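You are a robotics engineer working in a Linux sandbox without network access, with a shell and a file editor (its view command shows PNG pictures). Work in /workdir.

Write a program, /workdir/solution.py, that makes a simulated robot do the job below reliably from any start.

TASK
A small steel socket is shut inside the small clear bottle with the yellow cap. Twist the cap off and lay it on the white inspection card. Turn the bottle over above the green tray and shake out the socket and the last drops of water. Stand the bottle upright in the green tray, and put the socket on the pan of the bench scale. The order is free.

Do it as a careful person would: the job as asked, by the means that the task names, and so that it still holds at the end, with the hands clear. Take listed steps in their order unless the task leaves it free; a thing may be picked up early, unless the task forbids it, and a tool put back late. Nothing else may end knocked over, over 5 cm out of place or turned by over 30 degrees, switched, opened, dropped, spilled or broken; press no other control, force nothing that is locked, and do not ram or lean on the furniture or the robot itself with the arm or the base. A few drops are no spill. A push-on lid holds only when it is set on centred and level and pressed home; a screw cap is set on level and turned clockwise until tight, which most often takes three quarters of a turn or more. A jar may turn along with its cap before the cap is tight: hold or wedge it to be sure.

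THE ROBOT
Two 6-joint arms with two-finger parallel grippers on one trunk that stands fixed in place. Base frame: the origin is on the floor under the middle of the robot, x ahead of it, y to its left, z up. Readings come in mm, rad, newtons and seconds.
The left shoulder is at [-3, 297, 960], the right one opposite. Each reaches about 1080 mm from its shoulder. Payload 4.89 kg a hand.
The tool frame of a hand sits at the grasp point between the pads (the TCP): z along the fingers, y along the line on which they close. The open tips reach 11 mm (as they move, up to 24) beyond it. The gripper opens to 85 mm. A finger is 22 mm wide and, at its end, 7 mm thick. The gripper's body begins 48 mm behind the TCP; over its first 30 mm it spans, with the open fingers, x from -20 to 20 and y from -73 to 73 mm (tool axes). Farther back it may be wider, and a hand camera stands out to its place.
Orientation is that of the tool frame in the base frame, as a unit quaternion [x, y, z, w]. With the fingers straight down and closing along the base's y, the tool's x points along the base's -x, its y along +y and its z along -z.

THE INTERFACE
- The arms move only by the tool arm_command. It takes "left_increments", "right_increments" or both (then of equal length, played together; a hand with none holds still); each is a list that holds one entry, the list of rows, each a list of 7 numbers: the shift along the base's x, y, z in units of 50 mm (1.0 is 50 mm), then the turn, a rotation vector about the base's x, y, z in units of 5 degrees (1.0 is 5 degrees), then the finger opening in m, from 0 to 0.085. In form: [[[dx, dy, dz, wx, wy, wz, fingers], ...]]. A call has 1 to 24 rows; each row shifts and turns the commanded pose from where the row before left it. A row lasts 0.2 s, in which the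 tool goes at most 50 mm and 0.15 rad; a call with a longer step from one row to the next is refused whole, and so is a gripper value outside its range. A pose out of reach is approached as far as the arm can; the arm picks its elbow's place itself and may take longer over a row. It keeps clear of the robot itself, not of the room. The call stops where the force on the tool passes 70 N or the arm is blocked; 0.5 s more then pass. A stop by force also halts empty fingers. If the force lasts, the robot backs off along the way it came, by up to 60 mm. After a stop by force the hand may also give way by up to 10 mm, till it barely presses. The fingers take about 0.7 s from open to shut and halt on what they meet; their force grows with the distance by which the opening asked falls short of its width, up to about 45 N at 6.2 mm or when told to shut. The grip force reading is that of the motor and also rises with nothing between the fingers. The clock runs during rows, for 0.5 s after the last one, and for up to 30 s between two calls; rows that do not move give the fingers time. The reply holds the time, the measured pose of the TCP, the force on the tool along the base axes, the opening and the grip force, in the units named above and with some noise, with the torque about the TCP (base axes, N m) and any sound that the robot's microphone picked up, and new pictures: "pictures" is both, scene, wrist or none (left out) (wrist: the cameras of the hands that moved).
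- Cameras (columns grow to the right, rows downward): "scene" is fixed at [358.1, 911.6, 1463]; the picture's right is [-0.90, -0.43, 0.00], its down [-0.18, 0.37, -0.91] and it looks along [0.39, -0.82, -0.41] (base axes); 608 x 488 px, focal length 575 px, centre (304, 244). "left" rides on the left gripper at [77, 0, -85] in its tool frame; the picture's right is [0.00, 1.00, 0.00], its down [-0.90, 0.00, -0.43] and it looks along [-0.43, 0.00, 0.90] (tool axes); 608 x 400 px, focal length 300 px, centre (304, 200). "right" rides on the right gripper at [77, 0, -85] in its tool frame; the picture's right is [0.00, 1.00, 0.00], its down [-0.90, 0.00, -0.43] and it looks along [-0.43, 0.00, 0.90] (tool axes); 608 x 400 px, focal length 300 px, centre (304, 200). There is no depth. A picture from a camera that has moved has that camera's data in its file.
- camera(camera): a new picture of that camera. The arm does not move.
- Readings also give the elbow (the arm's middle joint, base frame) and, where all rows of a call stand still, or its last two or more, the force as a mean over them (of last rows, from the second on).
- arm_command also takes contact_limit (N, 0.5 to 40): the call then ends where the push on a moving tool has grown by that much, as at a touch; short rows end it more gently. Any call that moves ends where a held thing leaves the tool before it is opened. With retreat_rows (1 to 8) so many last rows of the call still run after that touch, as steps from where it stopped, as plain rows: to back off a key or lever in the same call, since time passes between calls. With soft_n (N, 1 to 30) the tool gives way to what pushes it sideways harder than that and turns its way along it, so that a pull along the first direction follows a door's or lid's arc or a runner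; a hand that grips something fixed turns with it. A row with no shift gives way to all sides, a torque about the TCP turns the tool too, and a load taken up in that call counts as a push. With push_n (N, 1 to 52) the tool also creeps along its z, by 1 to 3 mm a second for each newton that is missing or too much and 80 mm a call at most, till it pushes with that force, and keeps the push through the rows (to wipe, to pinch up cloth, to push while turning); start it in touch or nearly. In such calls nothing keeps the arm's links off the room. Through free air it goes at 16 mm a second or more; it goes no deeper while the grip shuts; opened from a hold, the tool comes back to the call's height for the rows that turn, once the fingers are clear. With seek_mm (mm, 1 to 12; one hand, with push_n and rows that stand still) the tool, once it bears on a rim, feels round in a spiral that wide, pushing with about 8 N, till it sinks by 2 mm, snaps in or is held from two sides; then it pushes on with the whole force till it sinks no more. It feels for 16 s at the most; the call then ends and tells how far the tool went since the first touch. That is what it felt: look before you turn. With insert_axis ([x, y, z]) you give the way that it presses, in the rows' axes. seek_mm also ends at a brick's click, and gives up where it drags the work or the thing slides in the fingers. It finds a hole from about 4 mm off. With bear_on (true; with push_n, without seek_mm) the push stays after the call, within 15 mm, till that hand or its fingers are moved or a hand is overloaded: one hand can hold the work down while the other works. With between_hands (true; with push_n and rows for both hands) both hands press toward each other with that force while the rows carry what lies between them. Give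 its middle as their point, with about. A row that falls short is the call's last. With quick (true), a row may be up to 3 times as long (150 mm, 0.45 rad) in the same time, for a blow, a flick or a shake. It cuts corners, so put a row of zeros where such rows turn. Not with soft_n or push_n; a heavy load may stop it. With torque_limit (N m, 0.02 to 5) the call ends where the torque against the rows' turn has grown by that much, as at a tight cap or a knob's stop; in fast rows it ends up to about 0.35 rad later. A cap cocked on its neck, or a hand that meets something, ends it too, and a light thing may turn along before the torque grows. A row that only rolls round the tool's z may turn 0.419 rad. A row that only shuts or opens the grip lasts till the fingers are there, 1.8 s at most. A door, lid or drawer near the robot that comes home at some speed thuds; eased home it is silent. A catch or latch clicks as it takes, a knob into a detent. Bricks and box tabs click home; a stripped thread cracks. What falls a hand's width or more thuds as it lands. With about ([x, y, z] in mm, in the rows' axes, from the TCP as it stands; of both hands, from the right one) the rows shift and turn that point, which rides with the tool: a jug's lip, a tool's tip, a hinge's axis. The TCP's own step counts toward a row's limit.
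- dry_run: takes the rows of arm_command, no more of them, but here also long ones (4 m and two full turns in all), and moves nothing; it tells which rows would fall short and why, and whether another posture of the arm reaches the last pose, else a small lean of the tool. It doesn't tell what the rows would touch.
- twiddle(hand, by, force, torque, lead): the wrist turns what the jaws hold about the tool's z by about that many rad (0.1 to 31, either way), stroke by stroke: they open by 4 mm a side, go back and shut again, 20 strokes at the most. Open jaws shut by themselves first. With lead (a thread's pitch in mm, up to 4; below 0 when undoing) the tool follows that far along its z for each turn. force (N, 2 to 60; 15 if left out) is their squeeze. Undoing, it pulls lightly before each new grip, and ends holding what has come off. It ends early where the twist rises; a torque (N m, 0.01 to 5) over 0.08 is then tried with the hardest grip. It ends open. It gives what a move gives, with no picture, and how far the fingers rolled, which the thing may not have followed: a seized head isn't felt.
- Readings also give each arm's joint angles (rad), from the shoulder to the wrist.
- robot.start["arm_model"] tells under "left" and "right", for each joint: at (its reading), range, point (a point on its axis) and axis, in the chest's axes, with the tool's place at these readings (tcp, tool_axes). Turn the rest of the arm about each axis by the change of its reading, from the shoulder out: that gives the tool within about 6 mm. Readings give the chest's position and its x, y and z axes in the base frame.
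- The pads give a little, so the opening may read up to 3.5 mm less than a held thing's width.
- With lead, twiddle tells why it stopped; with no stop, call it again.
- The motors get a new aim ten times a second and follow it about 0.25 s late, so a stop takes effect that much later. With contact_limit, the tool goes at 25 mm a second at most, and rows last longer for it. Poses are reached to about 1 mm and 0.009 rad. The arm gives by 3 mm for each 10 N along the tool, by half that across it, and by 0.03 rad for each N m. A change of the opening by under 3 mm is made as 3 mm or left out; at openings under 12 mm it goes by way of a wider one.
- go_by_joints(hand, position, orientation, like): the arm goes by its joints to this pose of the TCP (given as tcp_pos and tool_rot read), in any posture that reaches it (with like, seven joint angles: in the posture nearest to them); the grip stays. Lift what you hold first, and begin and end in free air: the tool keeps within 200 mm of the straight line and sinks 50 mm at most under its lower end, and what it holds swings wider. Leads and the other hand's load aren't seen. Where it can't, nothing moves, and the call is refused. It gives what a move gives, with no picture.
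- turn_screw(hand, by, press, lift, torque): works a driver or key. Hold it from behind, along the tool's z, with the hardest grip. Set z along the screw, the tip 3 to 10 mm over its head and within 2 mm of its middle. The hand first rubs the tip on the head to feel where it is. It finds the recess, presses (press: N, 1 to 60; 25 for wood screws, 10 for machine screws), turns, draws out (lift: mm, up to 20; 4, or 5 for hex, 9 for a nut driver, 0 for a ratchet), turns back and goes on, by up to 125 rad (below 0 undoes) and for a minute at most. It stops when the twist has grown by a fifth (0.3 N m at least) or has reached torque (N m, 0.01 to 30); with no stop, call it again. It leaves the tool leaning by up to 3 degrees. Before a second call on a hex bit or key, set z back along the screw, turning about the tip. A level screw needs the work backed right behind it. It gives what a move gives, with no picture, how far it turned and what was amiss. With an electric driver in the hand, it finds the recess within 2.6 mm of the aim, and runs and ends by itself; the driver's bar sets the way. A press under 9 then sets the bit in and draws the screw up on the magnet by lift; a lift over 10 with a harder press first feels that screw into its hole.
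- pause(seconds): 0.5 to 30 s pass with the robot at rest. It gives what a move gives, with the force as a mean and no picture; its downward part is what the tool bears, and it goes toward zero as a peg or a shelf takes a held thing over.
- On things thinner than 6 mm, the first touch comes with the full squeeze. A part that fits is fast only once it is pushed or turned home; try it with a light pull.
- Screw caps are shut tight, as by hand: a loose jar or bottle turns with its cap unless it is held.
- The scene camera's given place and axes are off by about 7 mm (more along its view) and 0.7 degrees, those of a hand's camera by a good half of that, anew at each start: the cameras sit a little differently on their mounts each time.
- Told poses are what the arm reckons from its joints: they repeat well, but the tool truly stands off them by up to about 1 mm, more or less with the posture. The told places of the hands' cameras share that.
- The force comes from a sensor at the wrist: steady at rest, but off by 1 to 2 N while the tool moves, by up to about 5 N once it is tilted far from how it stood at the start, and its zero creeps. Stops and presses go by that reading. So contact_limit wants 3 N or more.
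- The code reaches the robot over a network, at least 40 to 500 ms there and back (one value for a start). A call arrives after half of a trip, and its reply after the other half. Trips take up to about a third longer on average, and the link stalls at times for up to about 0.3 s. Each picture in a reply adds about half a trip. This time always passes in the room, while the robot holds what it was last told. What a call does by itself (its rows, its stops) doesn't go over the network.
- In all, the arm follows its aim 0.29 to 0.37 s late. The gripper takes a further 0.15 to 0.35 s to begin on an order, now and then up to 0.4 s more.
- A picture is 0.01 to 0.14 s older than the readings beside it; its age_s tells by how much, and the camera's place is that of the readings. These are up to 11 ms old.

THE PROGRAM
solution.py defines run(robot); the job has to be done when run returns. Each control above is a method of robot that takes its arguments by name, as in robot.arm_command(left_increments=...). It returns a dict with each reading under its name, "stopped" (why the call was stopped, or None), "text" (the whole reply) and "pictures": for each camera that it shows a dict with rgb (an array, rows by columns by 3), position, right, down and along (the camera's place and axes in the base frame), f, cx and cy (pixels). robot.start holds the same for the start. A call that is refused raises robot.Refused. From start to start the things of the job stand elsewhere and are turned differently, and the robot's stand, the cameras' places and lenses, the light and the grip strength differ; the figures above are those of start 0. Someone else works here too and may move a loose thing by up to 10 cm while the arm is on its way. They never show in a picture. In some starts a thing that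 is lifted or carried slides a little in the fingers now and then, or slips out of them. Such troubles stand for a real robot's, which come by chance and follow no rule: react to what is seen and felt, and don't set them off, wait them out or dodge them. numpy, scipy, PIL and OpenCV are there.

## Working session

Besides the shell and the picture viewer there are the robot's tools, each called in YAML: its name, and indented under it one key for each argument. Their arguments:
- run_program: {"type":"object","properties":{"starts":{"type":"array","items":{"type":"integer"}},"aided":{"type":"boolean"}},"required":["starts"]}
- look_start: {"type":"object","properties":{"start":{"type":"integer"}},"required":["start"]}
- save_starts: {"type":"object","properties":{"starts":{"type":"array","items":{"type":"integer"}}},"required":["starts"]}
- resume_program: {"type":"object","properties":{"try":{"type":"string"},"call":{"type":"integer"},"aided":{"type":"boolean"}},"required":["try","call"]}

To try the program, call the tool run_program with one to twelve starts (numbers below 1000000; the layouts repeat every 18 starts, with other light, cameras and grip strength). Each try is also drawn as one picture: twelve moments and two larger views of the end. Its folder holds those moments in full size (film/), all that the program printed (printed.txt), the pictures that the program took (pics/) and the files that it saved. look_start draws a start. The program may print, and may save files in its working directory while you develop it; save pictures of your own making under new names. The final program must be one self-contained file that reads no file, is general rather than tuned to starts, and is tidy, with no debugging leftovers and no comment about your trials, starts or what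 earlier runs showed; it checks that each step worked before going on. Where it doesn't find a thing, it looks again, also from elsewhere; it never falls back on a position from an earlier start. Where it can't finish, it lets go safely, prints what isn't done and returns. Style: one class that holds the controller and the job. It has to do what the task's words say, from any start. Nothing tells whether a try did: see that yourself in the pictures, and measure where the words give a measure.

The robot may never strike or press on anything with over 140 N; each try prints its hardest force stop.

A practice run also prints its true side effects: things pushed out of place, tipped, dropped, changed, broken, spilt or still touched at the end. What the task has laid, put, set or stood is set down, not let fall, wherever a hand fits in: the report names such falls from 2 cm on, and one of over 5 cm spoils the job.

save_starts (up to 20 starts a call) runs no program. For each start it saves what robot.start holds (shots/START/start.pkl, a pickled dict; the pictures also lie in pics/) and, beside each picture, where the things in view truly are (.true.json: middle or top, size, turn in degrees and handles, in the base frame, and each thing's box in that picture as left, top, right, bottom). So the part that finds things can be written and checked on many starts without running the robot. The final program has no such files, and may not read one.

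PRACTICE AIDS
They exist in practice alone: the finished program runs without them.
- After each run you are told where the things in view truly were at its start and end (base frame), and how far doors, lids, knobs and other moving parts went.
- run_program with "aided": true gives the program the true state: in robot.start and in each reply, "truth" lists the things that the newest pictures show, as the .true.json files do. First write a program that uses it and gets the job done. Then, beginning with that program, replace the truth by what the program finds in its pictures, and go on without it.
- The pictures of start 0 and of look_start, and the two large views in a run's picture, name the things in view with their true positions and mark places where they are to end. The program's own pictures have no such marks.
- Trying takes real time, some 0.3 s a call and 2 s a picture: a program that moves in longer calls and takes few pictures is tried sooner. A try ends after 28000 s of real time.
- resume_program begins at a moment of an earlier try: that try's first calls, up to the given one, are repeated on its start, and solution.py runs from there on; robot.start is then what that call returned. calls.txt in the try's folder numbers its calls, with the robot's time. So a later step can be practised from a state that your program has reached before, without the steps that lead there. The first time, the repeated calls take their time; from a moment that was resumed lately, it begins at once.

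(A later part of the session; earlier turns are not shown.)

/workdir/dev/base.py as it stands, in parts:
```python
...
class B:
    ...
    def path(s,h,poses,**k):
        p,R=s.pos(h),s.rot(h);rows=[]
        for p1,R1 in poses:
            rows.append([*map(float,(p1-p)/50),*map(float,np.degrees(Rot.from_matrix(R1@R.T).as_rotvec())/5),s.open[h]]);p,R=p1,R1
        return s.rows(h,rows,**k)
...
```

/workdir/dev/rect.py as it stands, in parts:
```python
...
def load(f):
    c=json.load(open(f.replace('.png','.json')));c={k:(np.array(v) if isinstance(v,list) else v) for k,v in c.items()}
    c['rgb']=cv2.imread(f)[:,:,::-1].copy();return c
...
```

run_program:
  starts: [74,75,76,77,78,79,80,81,82,83,84,85]

```text
start 74: the program ran to its end; ended at 380 s after 198 calls; force stops 0; side effects: none; picture: runs/030_start74/film.png
truly, at the start (base frame, mm): water bottle middle [720.0, -370.0, 986.0], turned 0.0 degrees; card top [714.0, -225.0, 882.0], turned -114.0 degrees; green finished parts tray middle [770.0, 320.0, 896.0], turned 0.0 degrees; green finished parts tray inside top [770.0, 320.0, 884.0], turned 0.0 degrees; 10 mm socket middle [720.0, -370.0, 898.0], turned 0.0 degrees; bench scale pan top [738.0, 40.0, 898.0], turned -90.0 degrees; lid middle [720.0, -370.0, 1090.0], turned 0.0 degrees; bench scale tare button middle [634.0, -15.0, 899.0], slid to -0.0 (shut 0.0, open 2.0); bench scale middle [720.0, 40.0, 889.0], turned -90.0 degrees
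truly, at the end (base frame, mm): water bottle middle [655.0, 259.0, 990.0], turned 46.0 degrees; card top [714.0, -225.0, 882.0], turned -114.0 degrees; green finished parts tray middle [770.0, 320.0, 896.0], turned 0.0 degrees; green finished parts tray inside top [770.0, 320.0, 884.0], turned 0.0 degrees; 10 mm socket middle [740.0, 40.0, 912.0], turned -58.0 degrees; bench scale pan top [738.0, 40.0, 898.0], turned -90.0 degrees; lid middle [714.0, -224.0, 889.0], turned 180.0 degrees; inspection card middle [714.0, -225.0, 881.0], turned 160.0 degrees; rubber stamp middle [860.0, -180.0, 919.0], turned -80.0 degrees; bench scale tare button middle [634.0, -15.0, 899.0], slid to -0.0 (shut 0.0, open 2.0); ink pad middle [888.0, -55.0, 888.0], turned 0.0 degrees; bench scale middle [720.0, 40.0, 889.0], turned -90.0 degrees; marker pen middle [980.0, -200.0, 889.0], turned 20.0 degrees; turned blank middle [670.0, 560.0, 926.0], turned 0.0 degrees; marker pen middle [1060.0, -240.0, 889.0], turned 50.0 degrees; inspection card middle [1000.0, -20.0, 881.0], turned -97.0 degrees
truly, parts that move: bench scale tare button slides from 0 (shut) to 2 (open) mm: -0 at the start, -0 to -0 on the way, -0 at the end
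The job is done.

start 75: the program ran to its end; ended at 452 s after 286 calls; force stops 0; side effects: none; picture: runs/030_start75/film.png
truly, at the start (base frame, mm): water bottle middle [720.0, -370.0, 986.0], turned 0.0 degrees; card top [649.0, -217.0, 882.0], turned -97.0 degrees; green finished parts tray middle [737.0, 288.0, 896.0], turned 178.0 degrees; green finished parts tray inside top [737.0, 288.0, 884.0], turned 178.0 degrees; 10 mm socket middle [720.0, -370.0, 898.0], turned 0.0 degrees; bench scale pan top [738.0, 40.0, 898.0], turned -90.0 degrees; lid middle [720.0, -370.0, 1090.0], turned 0.0 degrees; bench scale tare button middle [634.0, -15.0, 899.0], slid to -0.0 (shut 0.0, open 2.0); inspection card middle [649.0, -217.0, 881.0], turned 178.0 degrees; bench scale middle [720.0, 40.0, 889.0], turned -90.0 degrees
truly, at the end (base frame, mm): water bottle middle [847.0, 216.0, 990.0], turned 45.0 degrees; card top [649.0, -217.0, 882.0], turned -96.0 degrees; green finished parts tray middle [737.0, 288.0, 896.0], turned 178.0 degrees; green finished parts tray inside top [737.0, 288.0, 884.0], turned 178.0 degrees; 10 mm socket middle [737.0, 40.0, 906.0], turned -90.0 degrees; bench scale pan top [738.0, 40.0, 898.0], turned -90.0 degrees; lid middle [647.0, -217.0, 889.0], turned -180.0 degrees; inspection card middle [649.0, -217.0, 881.0], turned 178.0 degrees; bench scale tare button middle [634.0, -15.0, 899.0], slid to -0.0 (shut 0.0, open 2.0); rubber stamp middle [860.0, -180.0, 919.0], turned -80.0 degrees; bench scale middle [720.0, 40.0, 889.0], turned -90.0 degrees; ink pad middle [888.0, -55.0, 888.0], turned 0.0 degrees; data sheet middle [1120.0, 140.0, 985.0], its own corners [[1084.0, 213.0, 888.0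], [1085.0, 67.0, 888.0], [1156.0, 67.0, 1081.0], [1156.0, 213.0, 1081.0]], 38% lying open; marker pen middle [980.0, -200.0, 889.0], turned 20.0 degrees; data sheet stand middle [1120.0, 140.0, 971.0], turned -90.0 degrees; inspection card middle [1000.0, -20.0, 881.0], turned -97.0 degrees
truly, parts that move: bench scale tare button slides from 0 (shut) to 2 (open) mm: -0 at the start, -0 to -0 on the way, -0 at the end; socket switch turns from -7 (shut) to 7 (open) degrees: -7 at the start, -7 to -7 on the way, -7 at the end; second socket switch turns from -7 (shut) to 7 (open) degrees: 7 at the start, 7 to 7 on the way, 7 at the end
The job is done.

start 76: the program ran to its end; ended at 478 s after 230 calls; force stops 0; side effects: none; picture: runs/030_start76/film.png
truly, at the start (base frame, mm): water bottle middle [720.0, -370.0, 986.0], turned 0.0 degrees; card top [702.0, -251.0, 882.0], turned -82.0 degrees; green finished parts tray middle [820.0, 340.0, 896.0], turned -6.0 degrees; green finished parts tray inside top [820.0, 340.0, 884.0], turned -6.0 degrees; 10 mm socket middle [720.0, -370.0, 898.0], turned 0.0 degrees; bench scale pan top [738.0, 40.0, 898.0], turned -90.0 degrees; bench scale tare button middle [634.0, -15.0, 899.0], slid to -0.0 (shut 0.0, open 2.0)
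truly, at the end (base frame, mm): water bottle middle [931.0, 267.0, 990.0], turned 42.0 degrees; card top [702.0, -251.0, 882.0], turned -82.0 degrees; green finished parts tray middle [820.0, 340.0, 896.0], turned -6.0 degrees; green finished parts tray inside top [820.0, 340.0, 884.0], turned -6.0 degrees; 10 mm socket middle [737.0, 40.0, 906.0], turned -90.0 degrees; bench scale pan top [738.0, 40.0, 898.0], turned -90.0 degrees; lid middle [701.0, -251.0, 889.0], turned -170.0 degrees; inspection card middle [702.0, -251.0, 881.0], turned -168.0 degrees; rubber stamp middle [860.0, -180.0, 919.0], turned -80.0 degrees; bench scale tare button middle [634.0, -15.0, 899.0], slid to -0.0 (shut 0.0, open 2.0); ink pad middle [888.0, -55.0, 888.0], turned 0.0 degrees; marker pen middle [980.0, -200.0, 889.0], turned 20.0 degrees; bench scale middle [720.0, 40.0, 889.0], turned -90.0 degrees; data sheet middle [1120.0, 140.0, 985.0], its own corners [[1084.0, 213.0, 888.0], [1085.0, 67.0, 888.0], [1156.0, 67.0, 1081.0], [1156.0, 213.0, 1081.0]], 38% lying open; turned blank middle [870.0, 560.0, 926.0], turned 0.0 degrees; data sheet stand middle [1120.0, 140.0, 971.0], turned -90.0 degrees
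truly, parts that move: bench scale tare button slides from 0 (shut) to 2 (open) mm: -0 at the start, -0 to -0 on the way, -0 at the end; second socket switch turns from -7 (shut) to 7 (open) degrees: 7 at the start, 7 to 7 on the way, 7 at the end; socket switch turns from -7 (shut) to 7 (open) degrees: -7 at the start, -7 to -7 on the way, -7 at the end
Trying to lay the cap on the card: the right hand lost what it held
The job is done.

start 77: the program ran to its end; ended at 359 s after 216 calls; force stops 0; side effects: none; picture: runs/030_start77/film.png
truly, at the start (base frame, mm): water bottle middle [720.0, -370.0, 986.0], turned 0.0 degrees; card top [605.0, -386.0, 882.0], turned 9.0 degrees; green finished parts tray middle [753.0, 287.0, 896.0], turned 178.0 degrees; green finished parts tray inside top [753.0, 287.0, 884.0], turned 178.0 degrees; 10 mm socket middle [720.0, -370.0, 898.0], turned 0.0 degrees; bench scale pan top [738.0, 40.0, 898.0], turned -90.0 degrees
truly, at the end (base frame, mm): water bottle middle [644.0, 227.0, 990.0], turned 47.0 degrees; card top [605.0, -386.0, 882.0], turned 10.0 degrees; green finished parts tray middle [753.0, 287.0, 896.0], turned 178.0 degrees; green finished parts tray inside top [753.0, 287.0, 884.0], turned 178.0 degrees; 10 mm socket middle [735.0, 39.0, 907.0], turned 180.0 degrees; bench scale pan top [738.0, 40.0, 898.0], turned -90.0 degrees; lid middle [605.0, -386.0, 889.0], turned -180.0 degrees; inspection card middle [605.0, -386.0, 881.0], turned -76.0 degrees; bench scale tare button middle [634.0, -15.0, 899.0], slid to -0.0 (shut 0.0, open 2.0); bench scale middle [720.0, 40.0, 889.0], turned -90.0 degrees; rubber stamp middle [860.0, -180.0, 919.0], turned -80.0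 degrees; turned blank middle [670.0, 560.0, 926.0], turned 0.0 degrees
truly, parts that move: bench scale tare button slides from 0 (shut) to 2 (open) mm: -0 at the start, -0 to -0 on the way, -0 at the end; second socket switch turns from -7 (shut) to 7 (open) degrees: 7 at the start, 7 to 7 on the way, 7 at the end; socket switch turns from -7 (shut) to 7 (open) degrees: -7 at the start, -7 to -7 on the way, -7 at the end
The job is done.

start 78: the program ran to its end; ended at 350 s after 206 calls; force stops 0; side effects: none; picture: runs/030_start78/film.png
truly, at the start (base frame, mm): water bottle middle [720.0, -370.0, 986.0], turned 0.0 degrees; card top [736.0, -159.0, 882.0], turned -78.0 degrees; green finished parts tray middle [770.0, 320.0, 896.0], turned 0.0 degrees; green finished parts tray inside top [770.0, 320.0, 884.0], turned 0.0 degrees; 10 mm socket middle [720.0, -370.0, 898.0], turned 0.0 degrees; bench scale pan top [738.0, 40.0, 898.0], turned -90.0 degrees; lid middle [720.0, -370.0, 1090.0], turned 0.0 degrees
truly, at the end (base frame, mm): water bottle middle [879.0, 256.0, 990.0], turned 49.0 degrees; card top [736.0, -159.0, 882.0], turned -78.0 degrees; green finished parts tray middle [770.0, 320.0, 896.0], turned 0.0 degrees; green finished parts tray inside top [770.0, 320.0, 884.0], turned 0.0 degrees; 10 mm socket middle [743.0, 41.0, 906.0], turned -90.0 degrees; bench scale pan top [738.0, 40.0, 898.0], turned -90.0 degrees; lid middle [735.0, -158.0, 889.0], turned -180.0 degrees; inspection card middle [736.0, -159.0, 881.0], turned -164.0 degrees; rubber stamp middle [860.0, -180.0, 919.0], turned -80.0 degrees; bench scale tare button middle [634.0, -15.0, 899.0], slid to -0.0 (shut 0.0, open 2.0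); ink pad middle [888.0, -55.0, 888.0], turned 0.0 degrees; bench scale middle [720.0, 40.0, 889.0], turned -90.0 degrees; marker pen middle [980.0, -200.0, 889.0], turned 20.0 degrees; second socket switch middle [1186.0, 285.0, 1147.0], turned to 7.0 degrees (shut -7.0, open 7.0); socket switch middle [1186.0, 315.0, 1147.0], turned to -7.0 degrees (shut -7.0, open 7.0); data sheet middle [1120.0, 140.0, 985.0], its own corners [[1084.0, 213.0, 888.0], [1085.0, 67.0, 888.0], [1156.0, 67.0, 1081.0], [1156.0, 213.0, 1081.0]], 38% lying open
truly, parts that move: bench scale tare button slides from 0 (shut) to 2 (open) mm: -0 at the start, -0 to -0 on the way, -0 at the end; right workbench drawer slides from 0 (shut) to 385 (open) mm: 0 at the start, 0 to 0 on the way, 0 at the end; left workbench drawer slides from 0 (shut) to 385 (open) mm: 0 at the start, 0 to 0 on the way, 0 at the end; socket switch turns from -7 (shut) to 7 (open) degrees: -7 at the start, -7 to -7 on the way, -7 at the end; second socket switch turns from -7 (shut) to 7 (open) degrees: 7 at the start, 7 to 7 on the way, 7 at the end
The job is done.

start 79: the program ran to its end; ended at 367 s after 214 calls; force stops 0; side effects: none; picture: runs/030_start79/film.png
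truly, at the start (base frame, mm): water bottle middle [720.0, -370.0, 986.0], turned 0.0 degrees; card top [634.0, -145.0, 882.0], turned 58.0 degrees; green finished parts tray middle [774.0, 305.0, 896.0], turned -173.0 degrees; green finished parts tray inside top [774.0, 305.0, 884.0], turned -173.0 degrees; 10 mm socket middle [720.0, -370.0, 898.0], turned 0.0 degrees; bench scale pan top [738.0, 40.0, 898.0], turned -90.0 degrees
truly, at the end (base frame, mm): water bottle middle [674.0, 226.0, 990.0], turned 56.0 degrees; card top [634.0, -145.0, 882.0], turned 58.0 degrees; green finished parts tray middle [774.0, 305.0, 896.0], turned -173.0 degrees; green finished parts tray inside top [774.0, 305.0, 884.0], turned -173.0 degrees; 10 mm socket middle [732.0, 39.0, 906.0], turned 88.0 degrees; bench scale pan top [738.0, 40.0, 898.0], turned -90.0 degrees; lid middle [632.0, -145.0, 889.0], turned -180.0 degrees; inspection card middle [634.0, -145.0, 881.0], turned -28.0 degrees; bench scale tare button middle [634.0, -15.0, 899.0], slid to -0.0 (shut 0.0, open 2.0); bench scale middle [720.0, 40.0, 889.0], turned -90.0 degrees; rubber stamp middle [860.0, -180.0, 919.0], turned -80.0 degrees; ink pad middle [888.0, -55.0, 888.0], turned 0.0 degrees; marker pen middle [980.0, -200.0, 889.0], turned 20.0 degrees; turned blank middle [670.0, 560.0, 926.0], turned 0.0 degrees
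truly, parts that move: bench scale tare button slides from 0 (shut) to 2 (open) mm: -0 at the start, -0 to -0 on the way, -0 at the end; socket switch turns from -7 (shut) to 7 (open) degrees: -7 at the start, -7 to -7 on the way, -7 at the end; second socket switch turns from -7 (shut) to 7 (open) degrees: 7 at the start, 7 to 7 on the way, 7 at the end
The job is done.

start 80: the program ran to its end; ended at 388 s after 195 calls; force stops 0; side effects: none; picture: runs/030_start80/film.png
truly, at the start (base frame, mm): water bottle middle [720.0, -370.0, 986.0], turned 0.0 degrees; card top [707.0, -207.0, 882.0], turned 176.0 degrees; green finished parts tray middle [734.0, 327.0, 896.0], turned 175.0 degrees; green finished parts tray inside top [734.0, 327.0, 884.0], turned 175.0 degrees; 10 mm socket middle [720.0, -370.0, 898.0], turned 0.0 degrees; bench scale pan top [738.0, 40.0, 898.0], turned -90.0 degrees
truly, at the end (base frame, mm): water bottle middle [844.0, 386.0, 990.0], turned 41.0 degrees; card top [707.0, -207.0, 882.0], turned 176.0 degrees; green finished parts tray middle [734.0, 327.0, 896.0], turned 175.0 degrees; green finished parts tray inside top [734.0, 327.0, 884.0], turned 175.0 degrees; 10 mm socket middle [738.0, 41.0, 906.0], turned 90.0 degrees; bench scale pan top [738.0, 40.0, 898.0], turned -90.0 degrees; lid middle [706.0, -207.0, 889.0], turned 180.0 degrees; inspection card middle [707.0, -207.0, 881.0], turned 90.0 degrees; rubber stamp middle [860.0, -180.0, 919.0], turned -80.0 degrees; bench scale tare button middle [634.0, -15.0, 899.0], slid to -0.0 (shut 0.0, open 2.0); turned blank middle [670.0, 560.0, 926.0], turned 0.0 degrees; turned blank middle [870.0, 560.0, 926.0], turned 0.0 degrees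; ink pad middle [888.0, -55.0, 888.0], turned 0.0 degrees; bench scale middle [720.0, 40.0, 889.0], turned -90.0 degrees; blue blank tray middle [770.0, 620.0, 896.0], turned 0.0 degrees; marker pen middle [980.0, -200.0, 889.0], turned 20.0 degrees
truly, parts that move: bench scale tare button slides from 0 (shut) to 2 (open) mm: -0 at the start, -0 to -0 on the way, -0 at the end; second socket switch turns from -7 (shut) to 7 (open) degrees: 7 at the start, 7 to 7 on the way, 7 at the end
The job is done.

start 81: the program ran to its end; ended at 376 s after 196 calls; force stops 0; side effects: none; picture: runs/030_start81/film.png
truly, at the start (base frame, mm): water bottle middle [720.0, -420.0, 986.0], turned 0.0 degrees; card top [650.0, -290.0, 882.0], turned -46.0 degrees; green finished parts tray middle [770.0, 270.0, 896.0], turned 0.0 degrees; green finished parts tray inside top [770.0, 270.0, 884.0], turned 0.0 degrees; 10 mm socket middle [720.0, -420.0, 898.0], turned 0.0 degrees; bench scale pan top [738.0, -10.0, 898.0], turned -90.0 degrees; lid middle [720.0, -420.0, 1090.0], turned 0.0 degrees
truly, at the end (base frame, mm): water bottle middle [878.0, 334.0, 990.0], turned 46.0 degrees; card top [650.0, -290.0, 882.0], turned -46.0 degrees; green finished parts tray middle [770.0, 270.0, 896.0], turned 0.0 degrees; green finished parts tray inside top [770.0, 270.0, 884.0], turned 0.0 degrees; 10 mm socket middle [737.0, -6.0, 906.0], turned -90.0 degrees; bench scale pan top [738.0, -10.0, 898.0], turned -90.0 degrees; lid middle [650.0, -290.0, 889.0], turned 180.0 degrees; inspection card middle [650.0, -290.0, 881.0], turned -132.0 degrees; rubber stamp middle [860.0, -230.0, 919.0], turned -80.0 degrees; turned blank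 middle [870.0, 510.0, 926.0], turned 0.0 degrees; bench scale tare button middle [634.0, -65.0, 899.0], slid to -0.0 (shut 0.0, open 2.0); turned blank middle [670.0, 510.0, 926.0], turned 0.0 degrees; blue blank tray middle [770.0, 570.0, 896.0], turned 0.0 degrees; bench scale middle [720.0, -10.0, 889.0], turned -90.0 degrees; ink pad middle [888.0, -105.0, 888.0], turned 0.0 degrees; socket switch middle [1186.0, 265.0, 1147.0], turned to -7.0 degrees (shut -7.0, open 7.0)
truly, parts that move: bench scale tare button slides from 0 (shut) to 2 (open) mm: -0 at the start, -0 to -0 on the way, -0 at the end; socket switch turns from -7 (shut) to 7 (open) degrees: -7 at the start, -7 to -7 on the way, -7 at the end; second socket switch turns from -7 (shut) to 7 (open) degrees: 7 at the start, 7 to 7 on the way, 7 at the end
The job is done.

start 82: the program ran to its end; ended at 388 s after 193 calls; force stops 0; side effects: none; picture: runs/030_start82/film.png
truly, at the start (base frame, mm): water bottle middle [720.0, -370.0, 986.0], turned 0.0 degrees; card top [665.0, -224.0, 882.0], turned -31.0 degrees; green finished parts tray middle [718.0, 269.0, 896.0], turned 0.0 degrees; green finished parts tray inside top [718.0, 269.0, 884.0], turned 0.0 degrees; 10 mm socket middle [720.0, -370.0, 898.0], turned 0.0 degrees; bench scale pan top [738.0, 40.0, 898.0], turned -90.0 degrees; lid middle [720.0, -370.0, 1090.0], turned 0.0 degrees; inspection card middle [665.0, -224.0, 881.0], turned -117.0 degrees; bench scale tare button middle [634.0, -15.0, 899.0], slid to -0.0 (shut 0.0, open 2.0)
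truly, at the end (base frame, mm): water bottle middle [839.0, 335.0, 990.0], turned 48.0 degrees; card top [665.0, -224.0, 882.0], turned -31.0 degrees; green finished parts tray middle [718.0, 269.0, 896.0], turned 0.0 degrees; green finished parts tray inside top [718.0, 269.0, 884.0], turned 0.0 degrees; 10 mm socket middle [737.0, 38.0, 906.0], turned -90.0 degrees; bench scale pan top [738.0, 40.0, 898.0], turned -90.0 degrees; lid middle [664.0, -224.0, 889.0], turned 180.0 degrees; inspection card middle [665.0, -224.0, 881.0], turned -117.0 degrees; rubber stamp middle [860.0, -180.0, 919.0], turned -80.0 degrees; bench scale tare button middle [634.0, -15.0, 899.0], slid to -0.0 (shut 0.0, open 2.0); turned blank middle [670.0, 560.0, 926.0], turned 0.0 degrees; turned blank middle [870.0, 560.0, 926.0], turned 0.0 degrees; bench scale middle [720.0, 40.0, 889.0], turned -90.0 degrees; ink pad middle [888.0, -55.0, 888.0], turned 0.0 degrees; blue blank tray middle [770.0, 620.0, 896.0], turned 0.0 degrees; marker pen middle [980.0, -200.0, 889.0], turned 20.0 degrees
truly, parts that move: bench scale tare button slides from 0 (shut) to 2 (open) mm: -0 at the start, -0 to -0 on the way, -0 at the end; left workbench drawer slides from 0 (shut) to 385 (open) mm: 0 at the start, 0 to 0 on the way, 0 at the end; socket switch turns from -7 (shut) to 7 (open) degrees: -7 at the start, -7 to -7 on the way, -7 at the end; second socket switch turns from -7 (shut) to 7 (open) degrees: 7 at the start, 7 to 7 on the way, 7 at the end
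The job is done.

start 83: the program ran to its end; ended at 424 s after 209 calls; force stops 0; side effects: none; picture: runs/030_start83/film.png
truly, at the start (base frame, mm): water bottle middle [770.0, -370.0, 986.0], turned 0.0 degrees; card top [662.0, -382.0, 882.0], turned 3.0 degrees; green finished parts tray middle [780.0, 300.0, 896.0], turned -170.0 degrees; green finished parts tray inside top [780.0, 300.0, 884.0], turned -170.0 degrees; 10 mm socket middle [770.0, -370.0, 898.0], turned 0.0 degrees; bench scale pan top [788.0, 40.0, 898.0], turned -90.0 degrees; lid middle [770.0, -370.0, 1090.0], turned 0.0 degrees; inspection card middle [662.0, -382.0, 881.0], turned -83.0 degrees; bench scale tare button middle [684.0, -15.0, 899.0], slid to -0.0 (shut 0.0, open 2.0)
truly, at the end (base frame, mm): water bottle middle [892.0, 251.0, 990.0], turned 55.0 degrees; card top [662.0, -382.0, 882.0], turned 3.0 degrees; green finished parts tray middle [780.0, 300.0, 896.0], turned -170.0 degrees; green finished parts tray inside top [780.0, 300.0, 884.0], turned -170.0 degrees; 10 mm socket middle [786.0, 40.0, 906.0], turned 90.0 degrees; bench scale pan top [788.0, 40.0, 898.0], turned -90.0 degrees; lid middle [662.0, -381.0, 889.0], turned -180.0 degrees; inspection card middle [662.0, -382.0, 881.0], turned -83.0 degrees; bench scale middle [770.0, 40.0, 889.0], turned -90.0 degrees; rubber stamp middle [910.0, -180.0, 919.0], turned -80.0 degrees; bench scale tare button middle [684.0, -15.0, 899.0], slid to -0.0 (shut 0.0, open 2.0); turned blank middle [720.0, 560.0, 926.0], turned 0.0 degrees; turned blank middle [920.0, 560.0, 926.0], turned 0.0 degrees; data sheet middle [1170.0, 140.0, 985.0], its own corners [[1134.0, 213.0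, 888.0], [1135.0, 67.0, 888.0], [1206.0, 67.0, 1081.0], [1206.0, 213.0, 1081.0]], 38% lying open
truly, parts that move: bench scale tare button slides from 0 (shut) to 2 (open) mm: -0 at the start, -0 to -0 on the way, -0 at the end; socket switch turns from -7 (shut) to 7 (open) degrees: -7 at the start, -7 to -7 on the way, -7 at the end; second socket switch turns from -7 (shut) to 7 (open) degrees: 7 at the start, 7 to 7 on the way, 7 at the end
The job is done.

start 84: the program ran to its end; ended at 361 s after 212 calls; force stops 0; side effects: none; picture: runs/030_start84/film.png
truly, at the start (base frame, mm): water bottle middle [720.0, -370.0, 986.0], turned 0.0 degrees; card top [743.0, -142.0, 882.0], turned -53.0 degrees; green finished parts tray middle [712.0, 317.0, 896.0], turned 13.0 degrees; green finished parts tray inside top [712.0, 317.0, 884.0], turned 13.0 degrees; 10 mm socket middle [720.0, -370.0, 898.0], turned 0.0 degrees; bench scale pan top [738.0, 40.0, 898.0], turned -90.0 degrees; lid middle [720.0, -370.0, 1090.0], turned 0.0 degrees; bench scale tare button middle [634.0, -15.0, 899.0], slid to -0.0 (shut 0.0, open 2.0)
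truly, at the end (base frame, mm): water bottle middle [624.0, 235.0, 990.0], turned 61.0 degrees; card top [743.0, -142.0, 882.0], turned -53.0 degrees; green finished parts tray middle [712.0, 317.0, 896.0], turned 12.0 degrees; green finished parts tray inside top [712.0, 317.0, 884.0], turned 12.0 degrees; 10 mm socket middle [737.0, 41.0, 906.0], turned -90.0 degrees; bench scale pan top [738.0, 40.0, 898.0], turned -90.0 degrees; lid middle [744.0, -141.0, 889.0], turned -180.0 degrees; inspection card middle [743.0, -142.0, 881.0], turned -139.0 degrees; rubber stamp middle [860.0, -180.0, 919.0], turned -80.0 degrees; bench scale tare button middle [634.0, -15.0, 899.0], slid to -0.0 (shut 0.0, open 2.0); ink pad middle [888.0, -55.0, 888.0], turned 0.0 degrees; bench scale middle [720.0, 40.0, 889.0], turned -90.0 degrees; marker pen middle [980.0, -200.0, 889.0], turned 20.0 degrees; inspection card middle [1000.0, -20.0, 881.0], turned -97.0 degrees; marker pen middle [1060.0, -240.0, 889.0], turned 50.0 degrees; turned blank middle [670.0, 560.0, 926.0], turned 0.0 degrees
truly, parts that move: bench scale tare button slides from 0 (shut) to 2 (open) mm: -0 at the start, -0 to -0 on the way, -0 at the end
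The job is done.

start 85: the program ran to its end; ended at 359 s after 196 calls; force stops 0; side effects: none; picture: runs/030_start85/film.png
truly, at the start (base frame, mm): water bottle middle [720.0, -370.0, 986.0], turned 0.0 degrees; card top [722.0, -177.0, 882.0], turned 18.0 degrees; green finished parts tray middle [819.0, 320.0, 896.0], turned -2.0 degrees; green finished parts tray inside top [819.0, 320.0, 884.0], turned -2.0 degrees; 10 mm socket middle [720.0, -370.0, 898.0], turned 0.0 degrees; bench scale pan top [738.0, 40.0, 898.0], turned -90.0 degrees; lid middle [720.0, -370.0, 1090.0], turned 0.0 degrees
truly, at the end (base frame, mm): water bottle middle [926.0, 382.0, 990.0], turned 42.0 degrees; card top [722.0, -177.0, 882.0], turned 18.0 degrees; green finished parts tray middle [819.0, 320.0, 896.0], turned -2.0 degrees; green finished parts tray inside top [819.0, 320.0, 884.0], turned -2.0 degrees; 10 mm socket middle [738.0, 42.0, 906.0], turned 90.0 degrees; bench scale pan top [738.0, 40.0, 898.0], turned -90.0 degrees; lid middle [723.0, -177.0, 889.0], turned -180.0 degrees; inspection card middle [722.0, -177.0, 881.0], turned -68.0 degrees; rubber stamp middle [860.0, -180.0, 919.0], turned -80.0 degrees; bench scale tare button middle [634.0, -15.0, 899.0], slid to -0.0 (shut 0.0, open 2.0); ink pad middle [888.0, -55.0, 888.0], turned 0.0 degrees; turned blank middle [870.0, 560.0, 926.0], turned 0.0 degrees; bench scale middle [720.0, 40.0, 889.0], turned -90.0 degrees; turned blank middle [670.0, 560.0, 926.0], turned 0.0 degrees; marker pen middle [980.0, -200.0, 889.0], turned 20.0 degrees; socket switch middle [1186.0, 315.0, 1147.0], turned to -7.0 degrees (shut -7.0, open 7.0)
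truly, parts that move: bench scale tare button slides from 0 (shut) to 2 (open) mm: -0 at the start, -0 to -0 on the way, -0 at the end; second socket switch turns from -7 (shut) to 7 (open) degrees: 7 at the start, 7 to 7 on the way, 7 at the end; socket switch turns from -7 (shut) to 7 (open) degrees: -7 at the start, -7 to -7 on the way, -7 at the end
The job is done.
```

View /workdir/runs/030_start76/film.png

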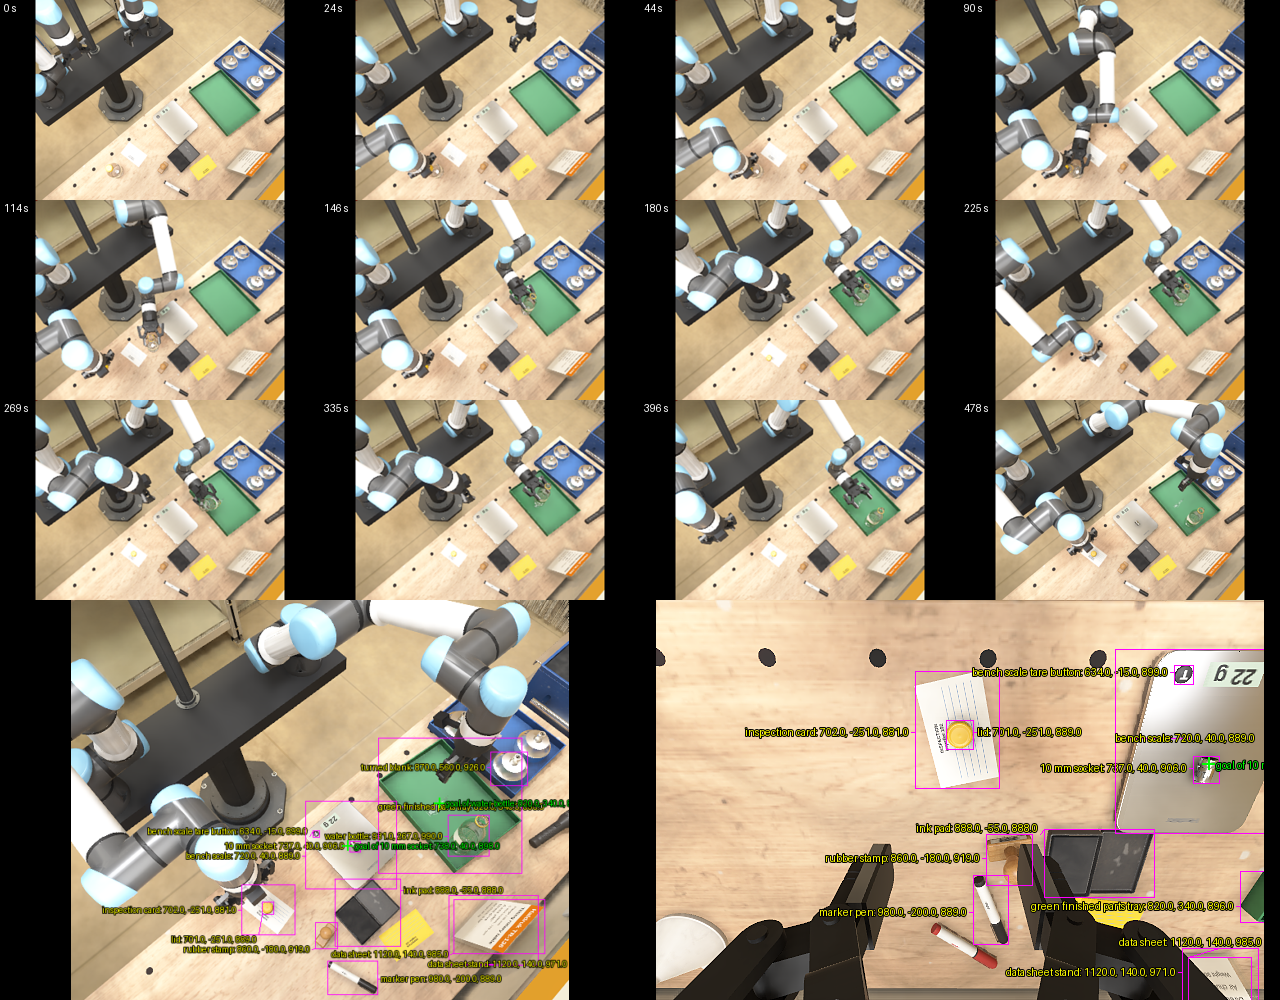

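View /workdir/runs/030_start74/film.png

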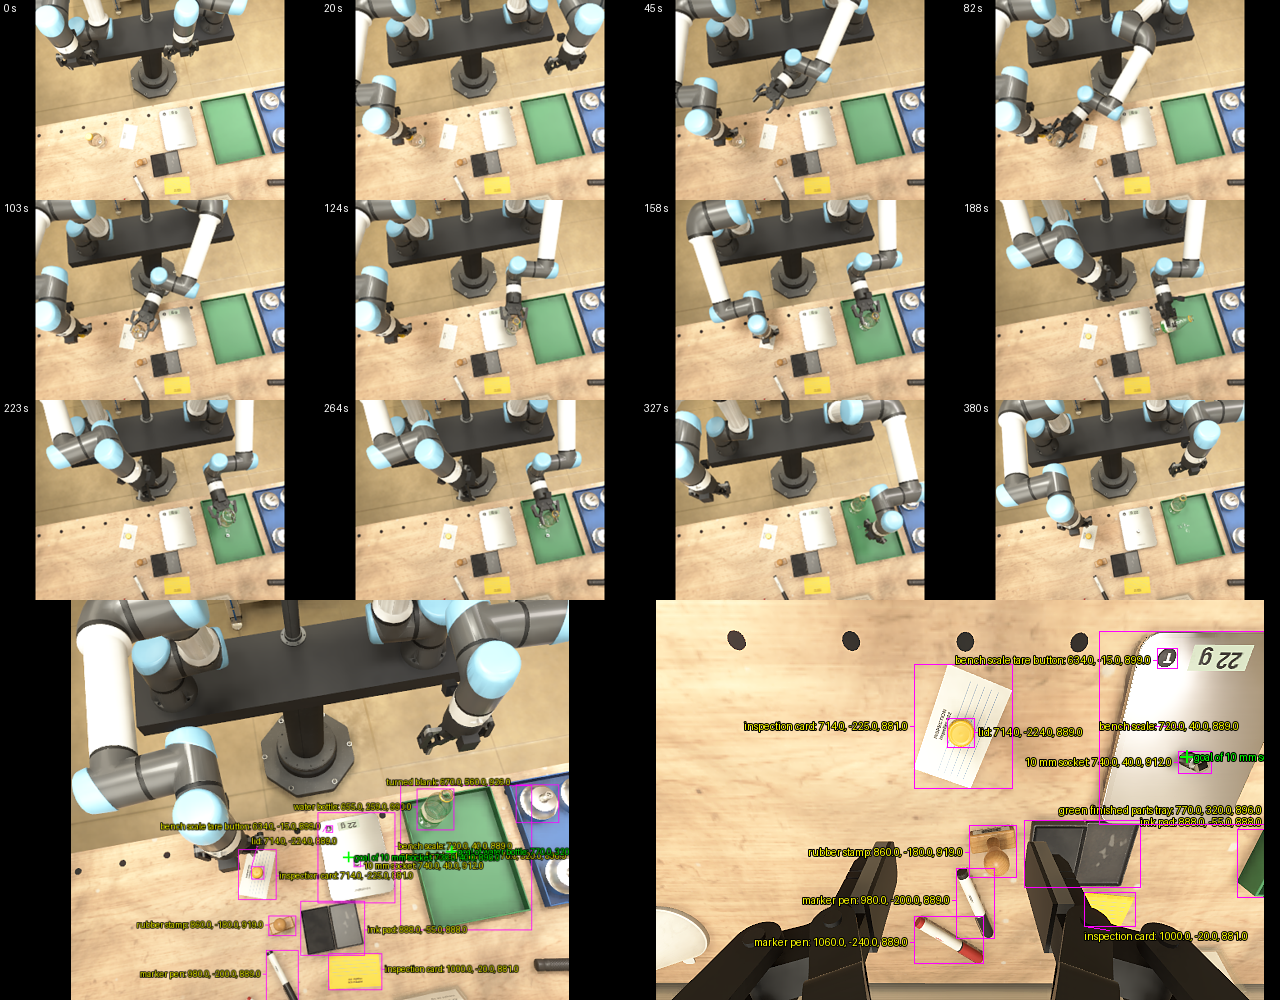

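```bash
cd /workdir/runs && ls 030_start76 030_start76/pics | head -120; head -c 1500 030_start76/calls.txt; echo; for d in 029_start* 030_start*; do echo "$d: $(wc -l < $d/calls.txt) calls; quick: $(grep -c quick $d/calls.txt); $(tr '\n' '|' < $d/printed.txt | cut -c1-200)"; done
```

```text
030_start76:
calls.txt
film
film.png
pics
printed.txt
solution.py

030_start76/pics:
000_left.json
000_left.png
000_right.json
000_right.png
000_scene.json
000_scene.png
002_left.json
002_left.png
005_right.json
005_right.png
008_right.json
008_right.png
011_right.json
011_right.png
020_right.json
020_right.png
028_left.json
028_left.png
044_left.json
044_left.png
047_left.json
047_left.png
049_left.json
049_left.png
052_left.json
052_left.png
054_left.json
054_left.png
057_left.json
057_left.png
059_left.json
059_left.png
062_left.json
062_left.png
064_left.json
064_left.png
067_left.json
067_left.png
069_left.json
069_left.png
072_left.json
072_left.png
074_left.json
074_left.png
077_left.json
077_left.png
079_left.json
079_left.png
082_left.json
082_left.png
083_right.json
083_right.png
088_left.json
088_left.png
091_right.json
091_right.png
095_right.json
095_right.png
097_right.json
097_right.png
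099_right.json
099_right.png
102_right.json
102_right.png
112_right.json
112_right.png
115_right.json
115_right.png
122_right.json
122_right.png
124_left.json
124_left.png
126_left.json
126_left.png
130_right.json
130_right.png
132_left.json
132_left.png
134_left.json
134_left.png
136_left.json
136_left.png
139_left.json
139_left.png
141_left.json
141_left.png
143_left.json
143_left.png
145_left.json
145_left.png
147_left.json
147_left.png
150_left.json
150_left.png
152_left.json
152_left.png
154_left.json
154_left.png
159_left.json
159_left.png
163_left.json
163_left.png
168_left.json
168_left.png
170_left.json
170_left.png
172_left.json
172_left.png
174_left.json
174_left.png
176_left.json
1 2.8 s arm_command
2 3.3 s camera
3 7.1 s arm_command
4 7.5 s camera
5 9.5 s arm_command
6 10.8 s arm_command
7 11.3 s camera
8 13.7 s arm_command
9 14.2 s camera
10 16.8 s arm_command
11 18.7 s arm_command
12 22.8 s arm_command
13 24.1 s arm_command
14 26.5 s arm_command
15 27.8 s arm_command
16 28.2 s camera
17 30.1 s arm_command
18 31.4 s arm_command
19 33.5 s arm_command
20 35.6 s arm_command
21 36.9 s arm_command
22 37.4 s camera
23 43.9 s arm_command
24 48.0 s go_by_joints
25 51.1 s arm_command
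26 53.2 s arm_command
27 55.4 s arm_command
28 58.2 s arm_command
29 83.2 s twiddle
30 85.1 s arm_command
31 90.5 s arm_command
32 93.5 s arm_command
33 93.9 s camera
34 97.6 s arm_command
35 98.0 s camera
36 101.7 s arm_command
37 102.1 s camera
38 105.7 s arm_command
39 106.1 s camera
40 109.9 s arm_command
41 110.3 s camera
42 113.8 s arm_command
43 114.3 s camera
44 117.7 s arm_command
45 118.2 s camera
46 121.6 s arm_command
47 122.1 s camera
48 125.6 s arm_command
49 126.1 s camera
50 129.9 s arm_command
51 130.3 s camera
52 133.9 s arm_command
53 134.5 s camera
54 138.3 s arm_command
55 138.8 s camera
56 142.4 s arm_command
57 142.9 s camera
58 146.5 s arm_command
59 146.9 s camera
60 150.6 s arm_command
61 151.2 s camera
62 154.9 s arm_command
63 155.3 s camera
64 156.6 s camera
65 163.0 s arm_command
66 164.6 s arm_command
67 165.9 s arm_command
68 166.3 s camera
69 168.9 s arm_command
70 172.2 s arm_command
71 172.7 s camera
72 180.2 s arm_command
73 183.7 s arm_comman
029_start62: 361 calls; quick: 0; The job is done.|
029_start63: 200 calls; quick: 0; The job is done.|
029_start64: 192 calls; quick: 0; The job is done.|
029_start65: 213 calls; quick: 0; The job is done.|
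029_start66: 199 calls; quick: 0; The job is done.|
029_start67: 199 calls; quick: 0; The job is done.|
029_start68: 198 calls; quick: 0; The job is done.|
029_start69: 212 calls; quick: 0; The job is done.|
029_start70: 196 calls; quick: 0; The job is done.|
029_start71: 196 calls; quick: 0; The job is done.|
029_start72: 208 calls; quick: 0; The job is done.|
029_start73: 204 calls; quick: 0; The job is done.|
030_start74: 198 calls; quick: 0; The job is done.|
030_start75: 286 calls; quick: 0; The job is done.|
030_start76: 230 calls; quick: 0; Trying to lay the cap on the card: the right hand lost what it held|The job is done.|
030_start77: 216 calls; quick: 0; The job is done.|
030_start78: 206 calls; quick: 0; The job is done.|
030_start79: 214 calls; quick: 0; The job is done.|
030_start80: 195 calls; quick: 0; The job is done.|
030_start81: 196 calls; quick: 0; The job is done.|
030_start82: 193 calls; quick: 0; The job is done.|
030_start83: 209 calls; quick: 0; The job is done.|
030_start84: 212 calls; quick: 0; The job is done.|
030_start85: 196 calls; quick: 0; The job is done.|
```

```bash
cd /workdir && cat > /tmp/mont.py <<'E'
import sys, glob, json, cv2, numpy as np, os
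for run in ("029_start62", "030_start75"):
    tiles = []
    files = sorted(glob.glob(f"runs/{run}/pics/*.png"))
    rolls = []
    for f in files:
        j = json.load(open(f[:-4] + ".json"))
        if f.endswith("left.png") and "down" in j:
            rolls.append("v" if j["down"][2] > 0.6 else ".")
    print(run, len(files), "".join(rolls))
    for f in files:
        if f.endswith("right.png"):
            j = json.load(open(f[:-4] + ".json"))
            if "along" in j and j["along"][1] > 0.5:
                im = cv2.imread(f)
                cv2.putText(im, run[4:] + " " + os.path.basename(f)[:3], (8, 24), 0, 0.8, (0, 0, 255), 2)
                tiles.append(cv2.resize(im, (456, 300)))
    while len(tiles) % 3: tiles.append(np.zeros_like(tiles[0]))
    cv2.imwrite(f"dev/extra_{run}.png", np.vstack([np.hstack(tiles[i:i+3]) for i in range(0, len(tiles), 3)]))
    print(len(tiles))
E
python3 /tmp/mont.py
```

```text
029_start62 151 ............................vvvvvvvv..........................vvvvvvvv..........................vvvvvvvv..........................
12
030_start75 116 ...........................vvvvvvvv..........................vvvvvvvv............................
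9
```

View /workdir/dev/extra_029_start62.png

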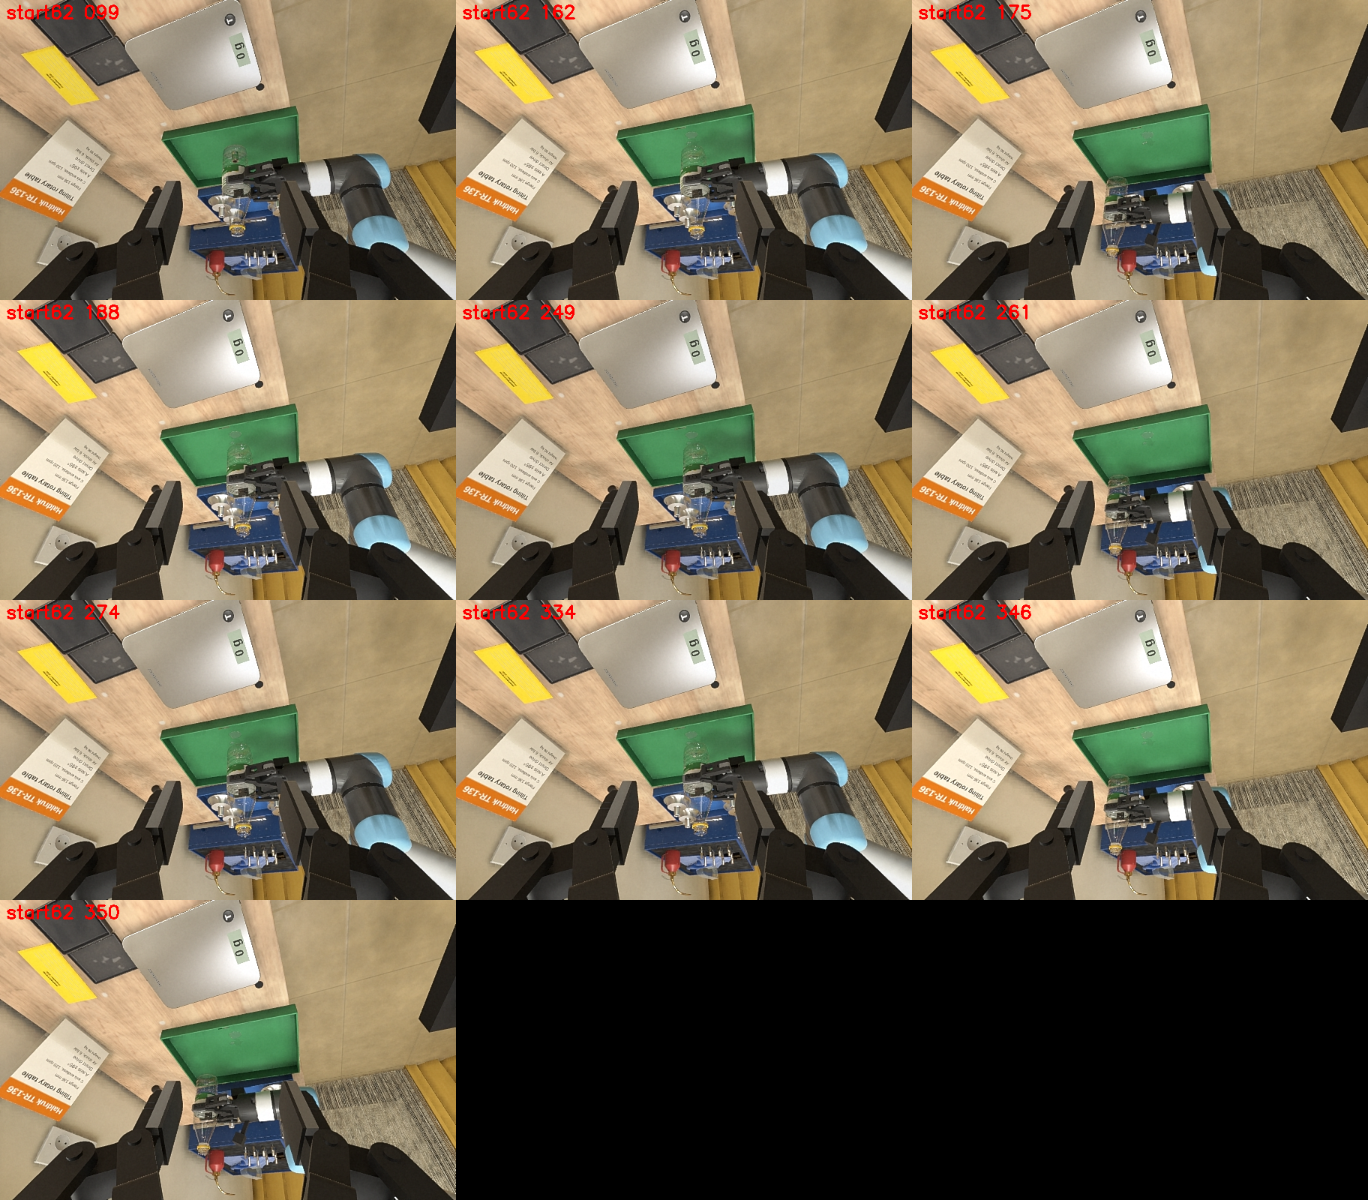

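View /workdir/dev/extra_030_start75.png

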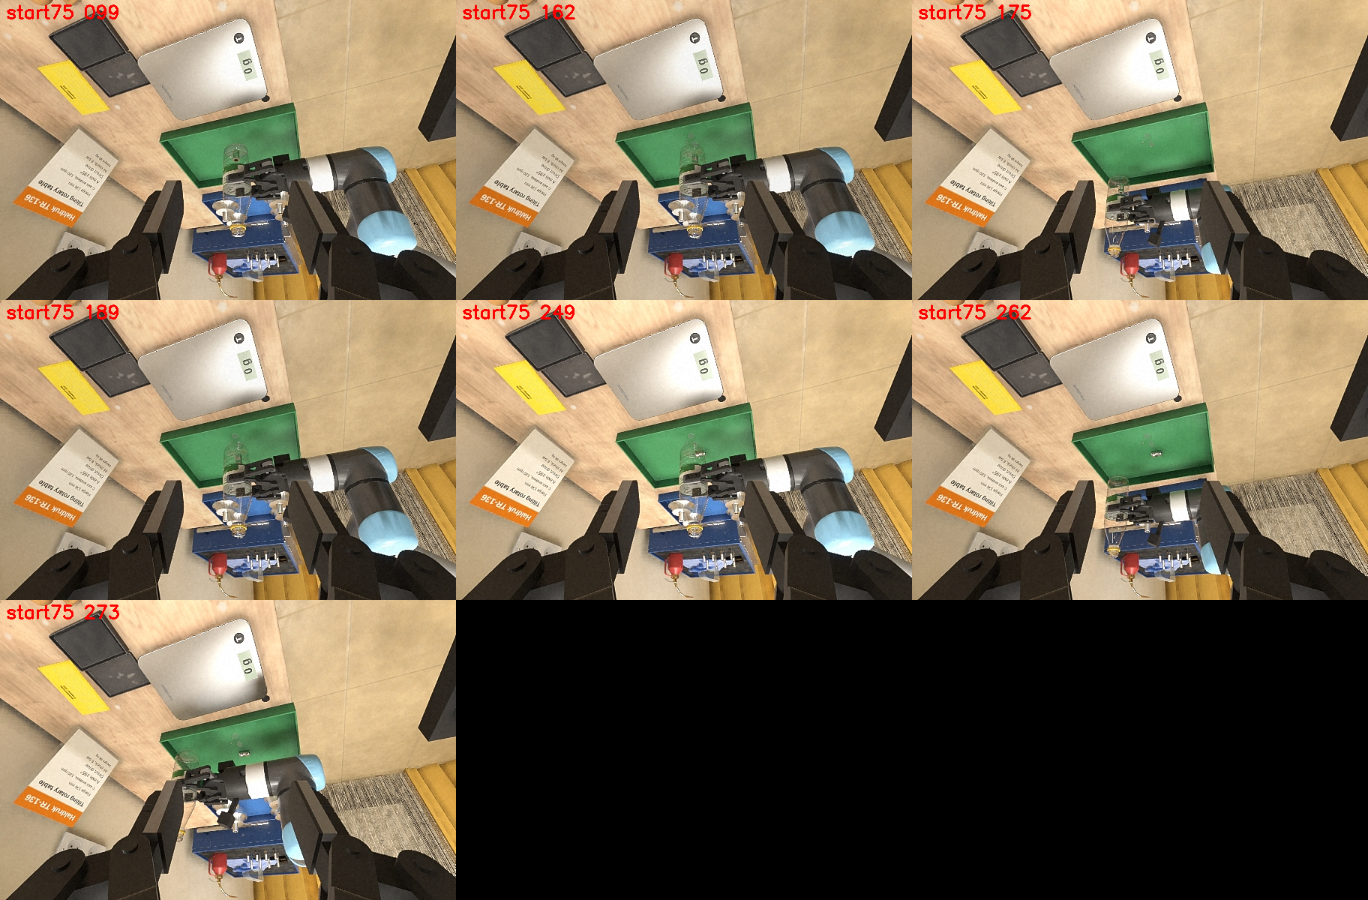

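```bash
cd /workdir && ls runs/029_start62/pics | grep left.png | tail -14 | tr '\n' ' '; cat > /tmp/z.py <<'E'
import cv2, numpy as np, glob
def crop(f):
    im = cv2.imread(f)[180:330, 200:428]
    return cv2.resize(im, (608, 400), interpolation=cv2.INTER_CUBIC)
L = sorted(glob.glob("runs/029_start62/pics/*left.png"))
a = [crop("runs/030_start75/pics/175_right.png"), crop("runs/030_start75/pics/262_right.png")]
b = [cv2.imread(L[-9]), cv2.imread(L[-8])]
cv2.imwrite("dev/extra_zoom.png", np.vstack([np.hstack(a), np.hstack(b)]))
E
python3 /tmp/z.py
```

```text
344_left.png 348_left.png 355_left.png 359_left.png 364_left.png 368_left.png 370_left.png 372_left.png 374_left.png 376_left.png 387_left.png 394_left.png 396_left.png 400_left.png 
```

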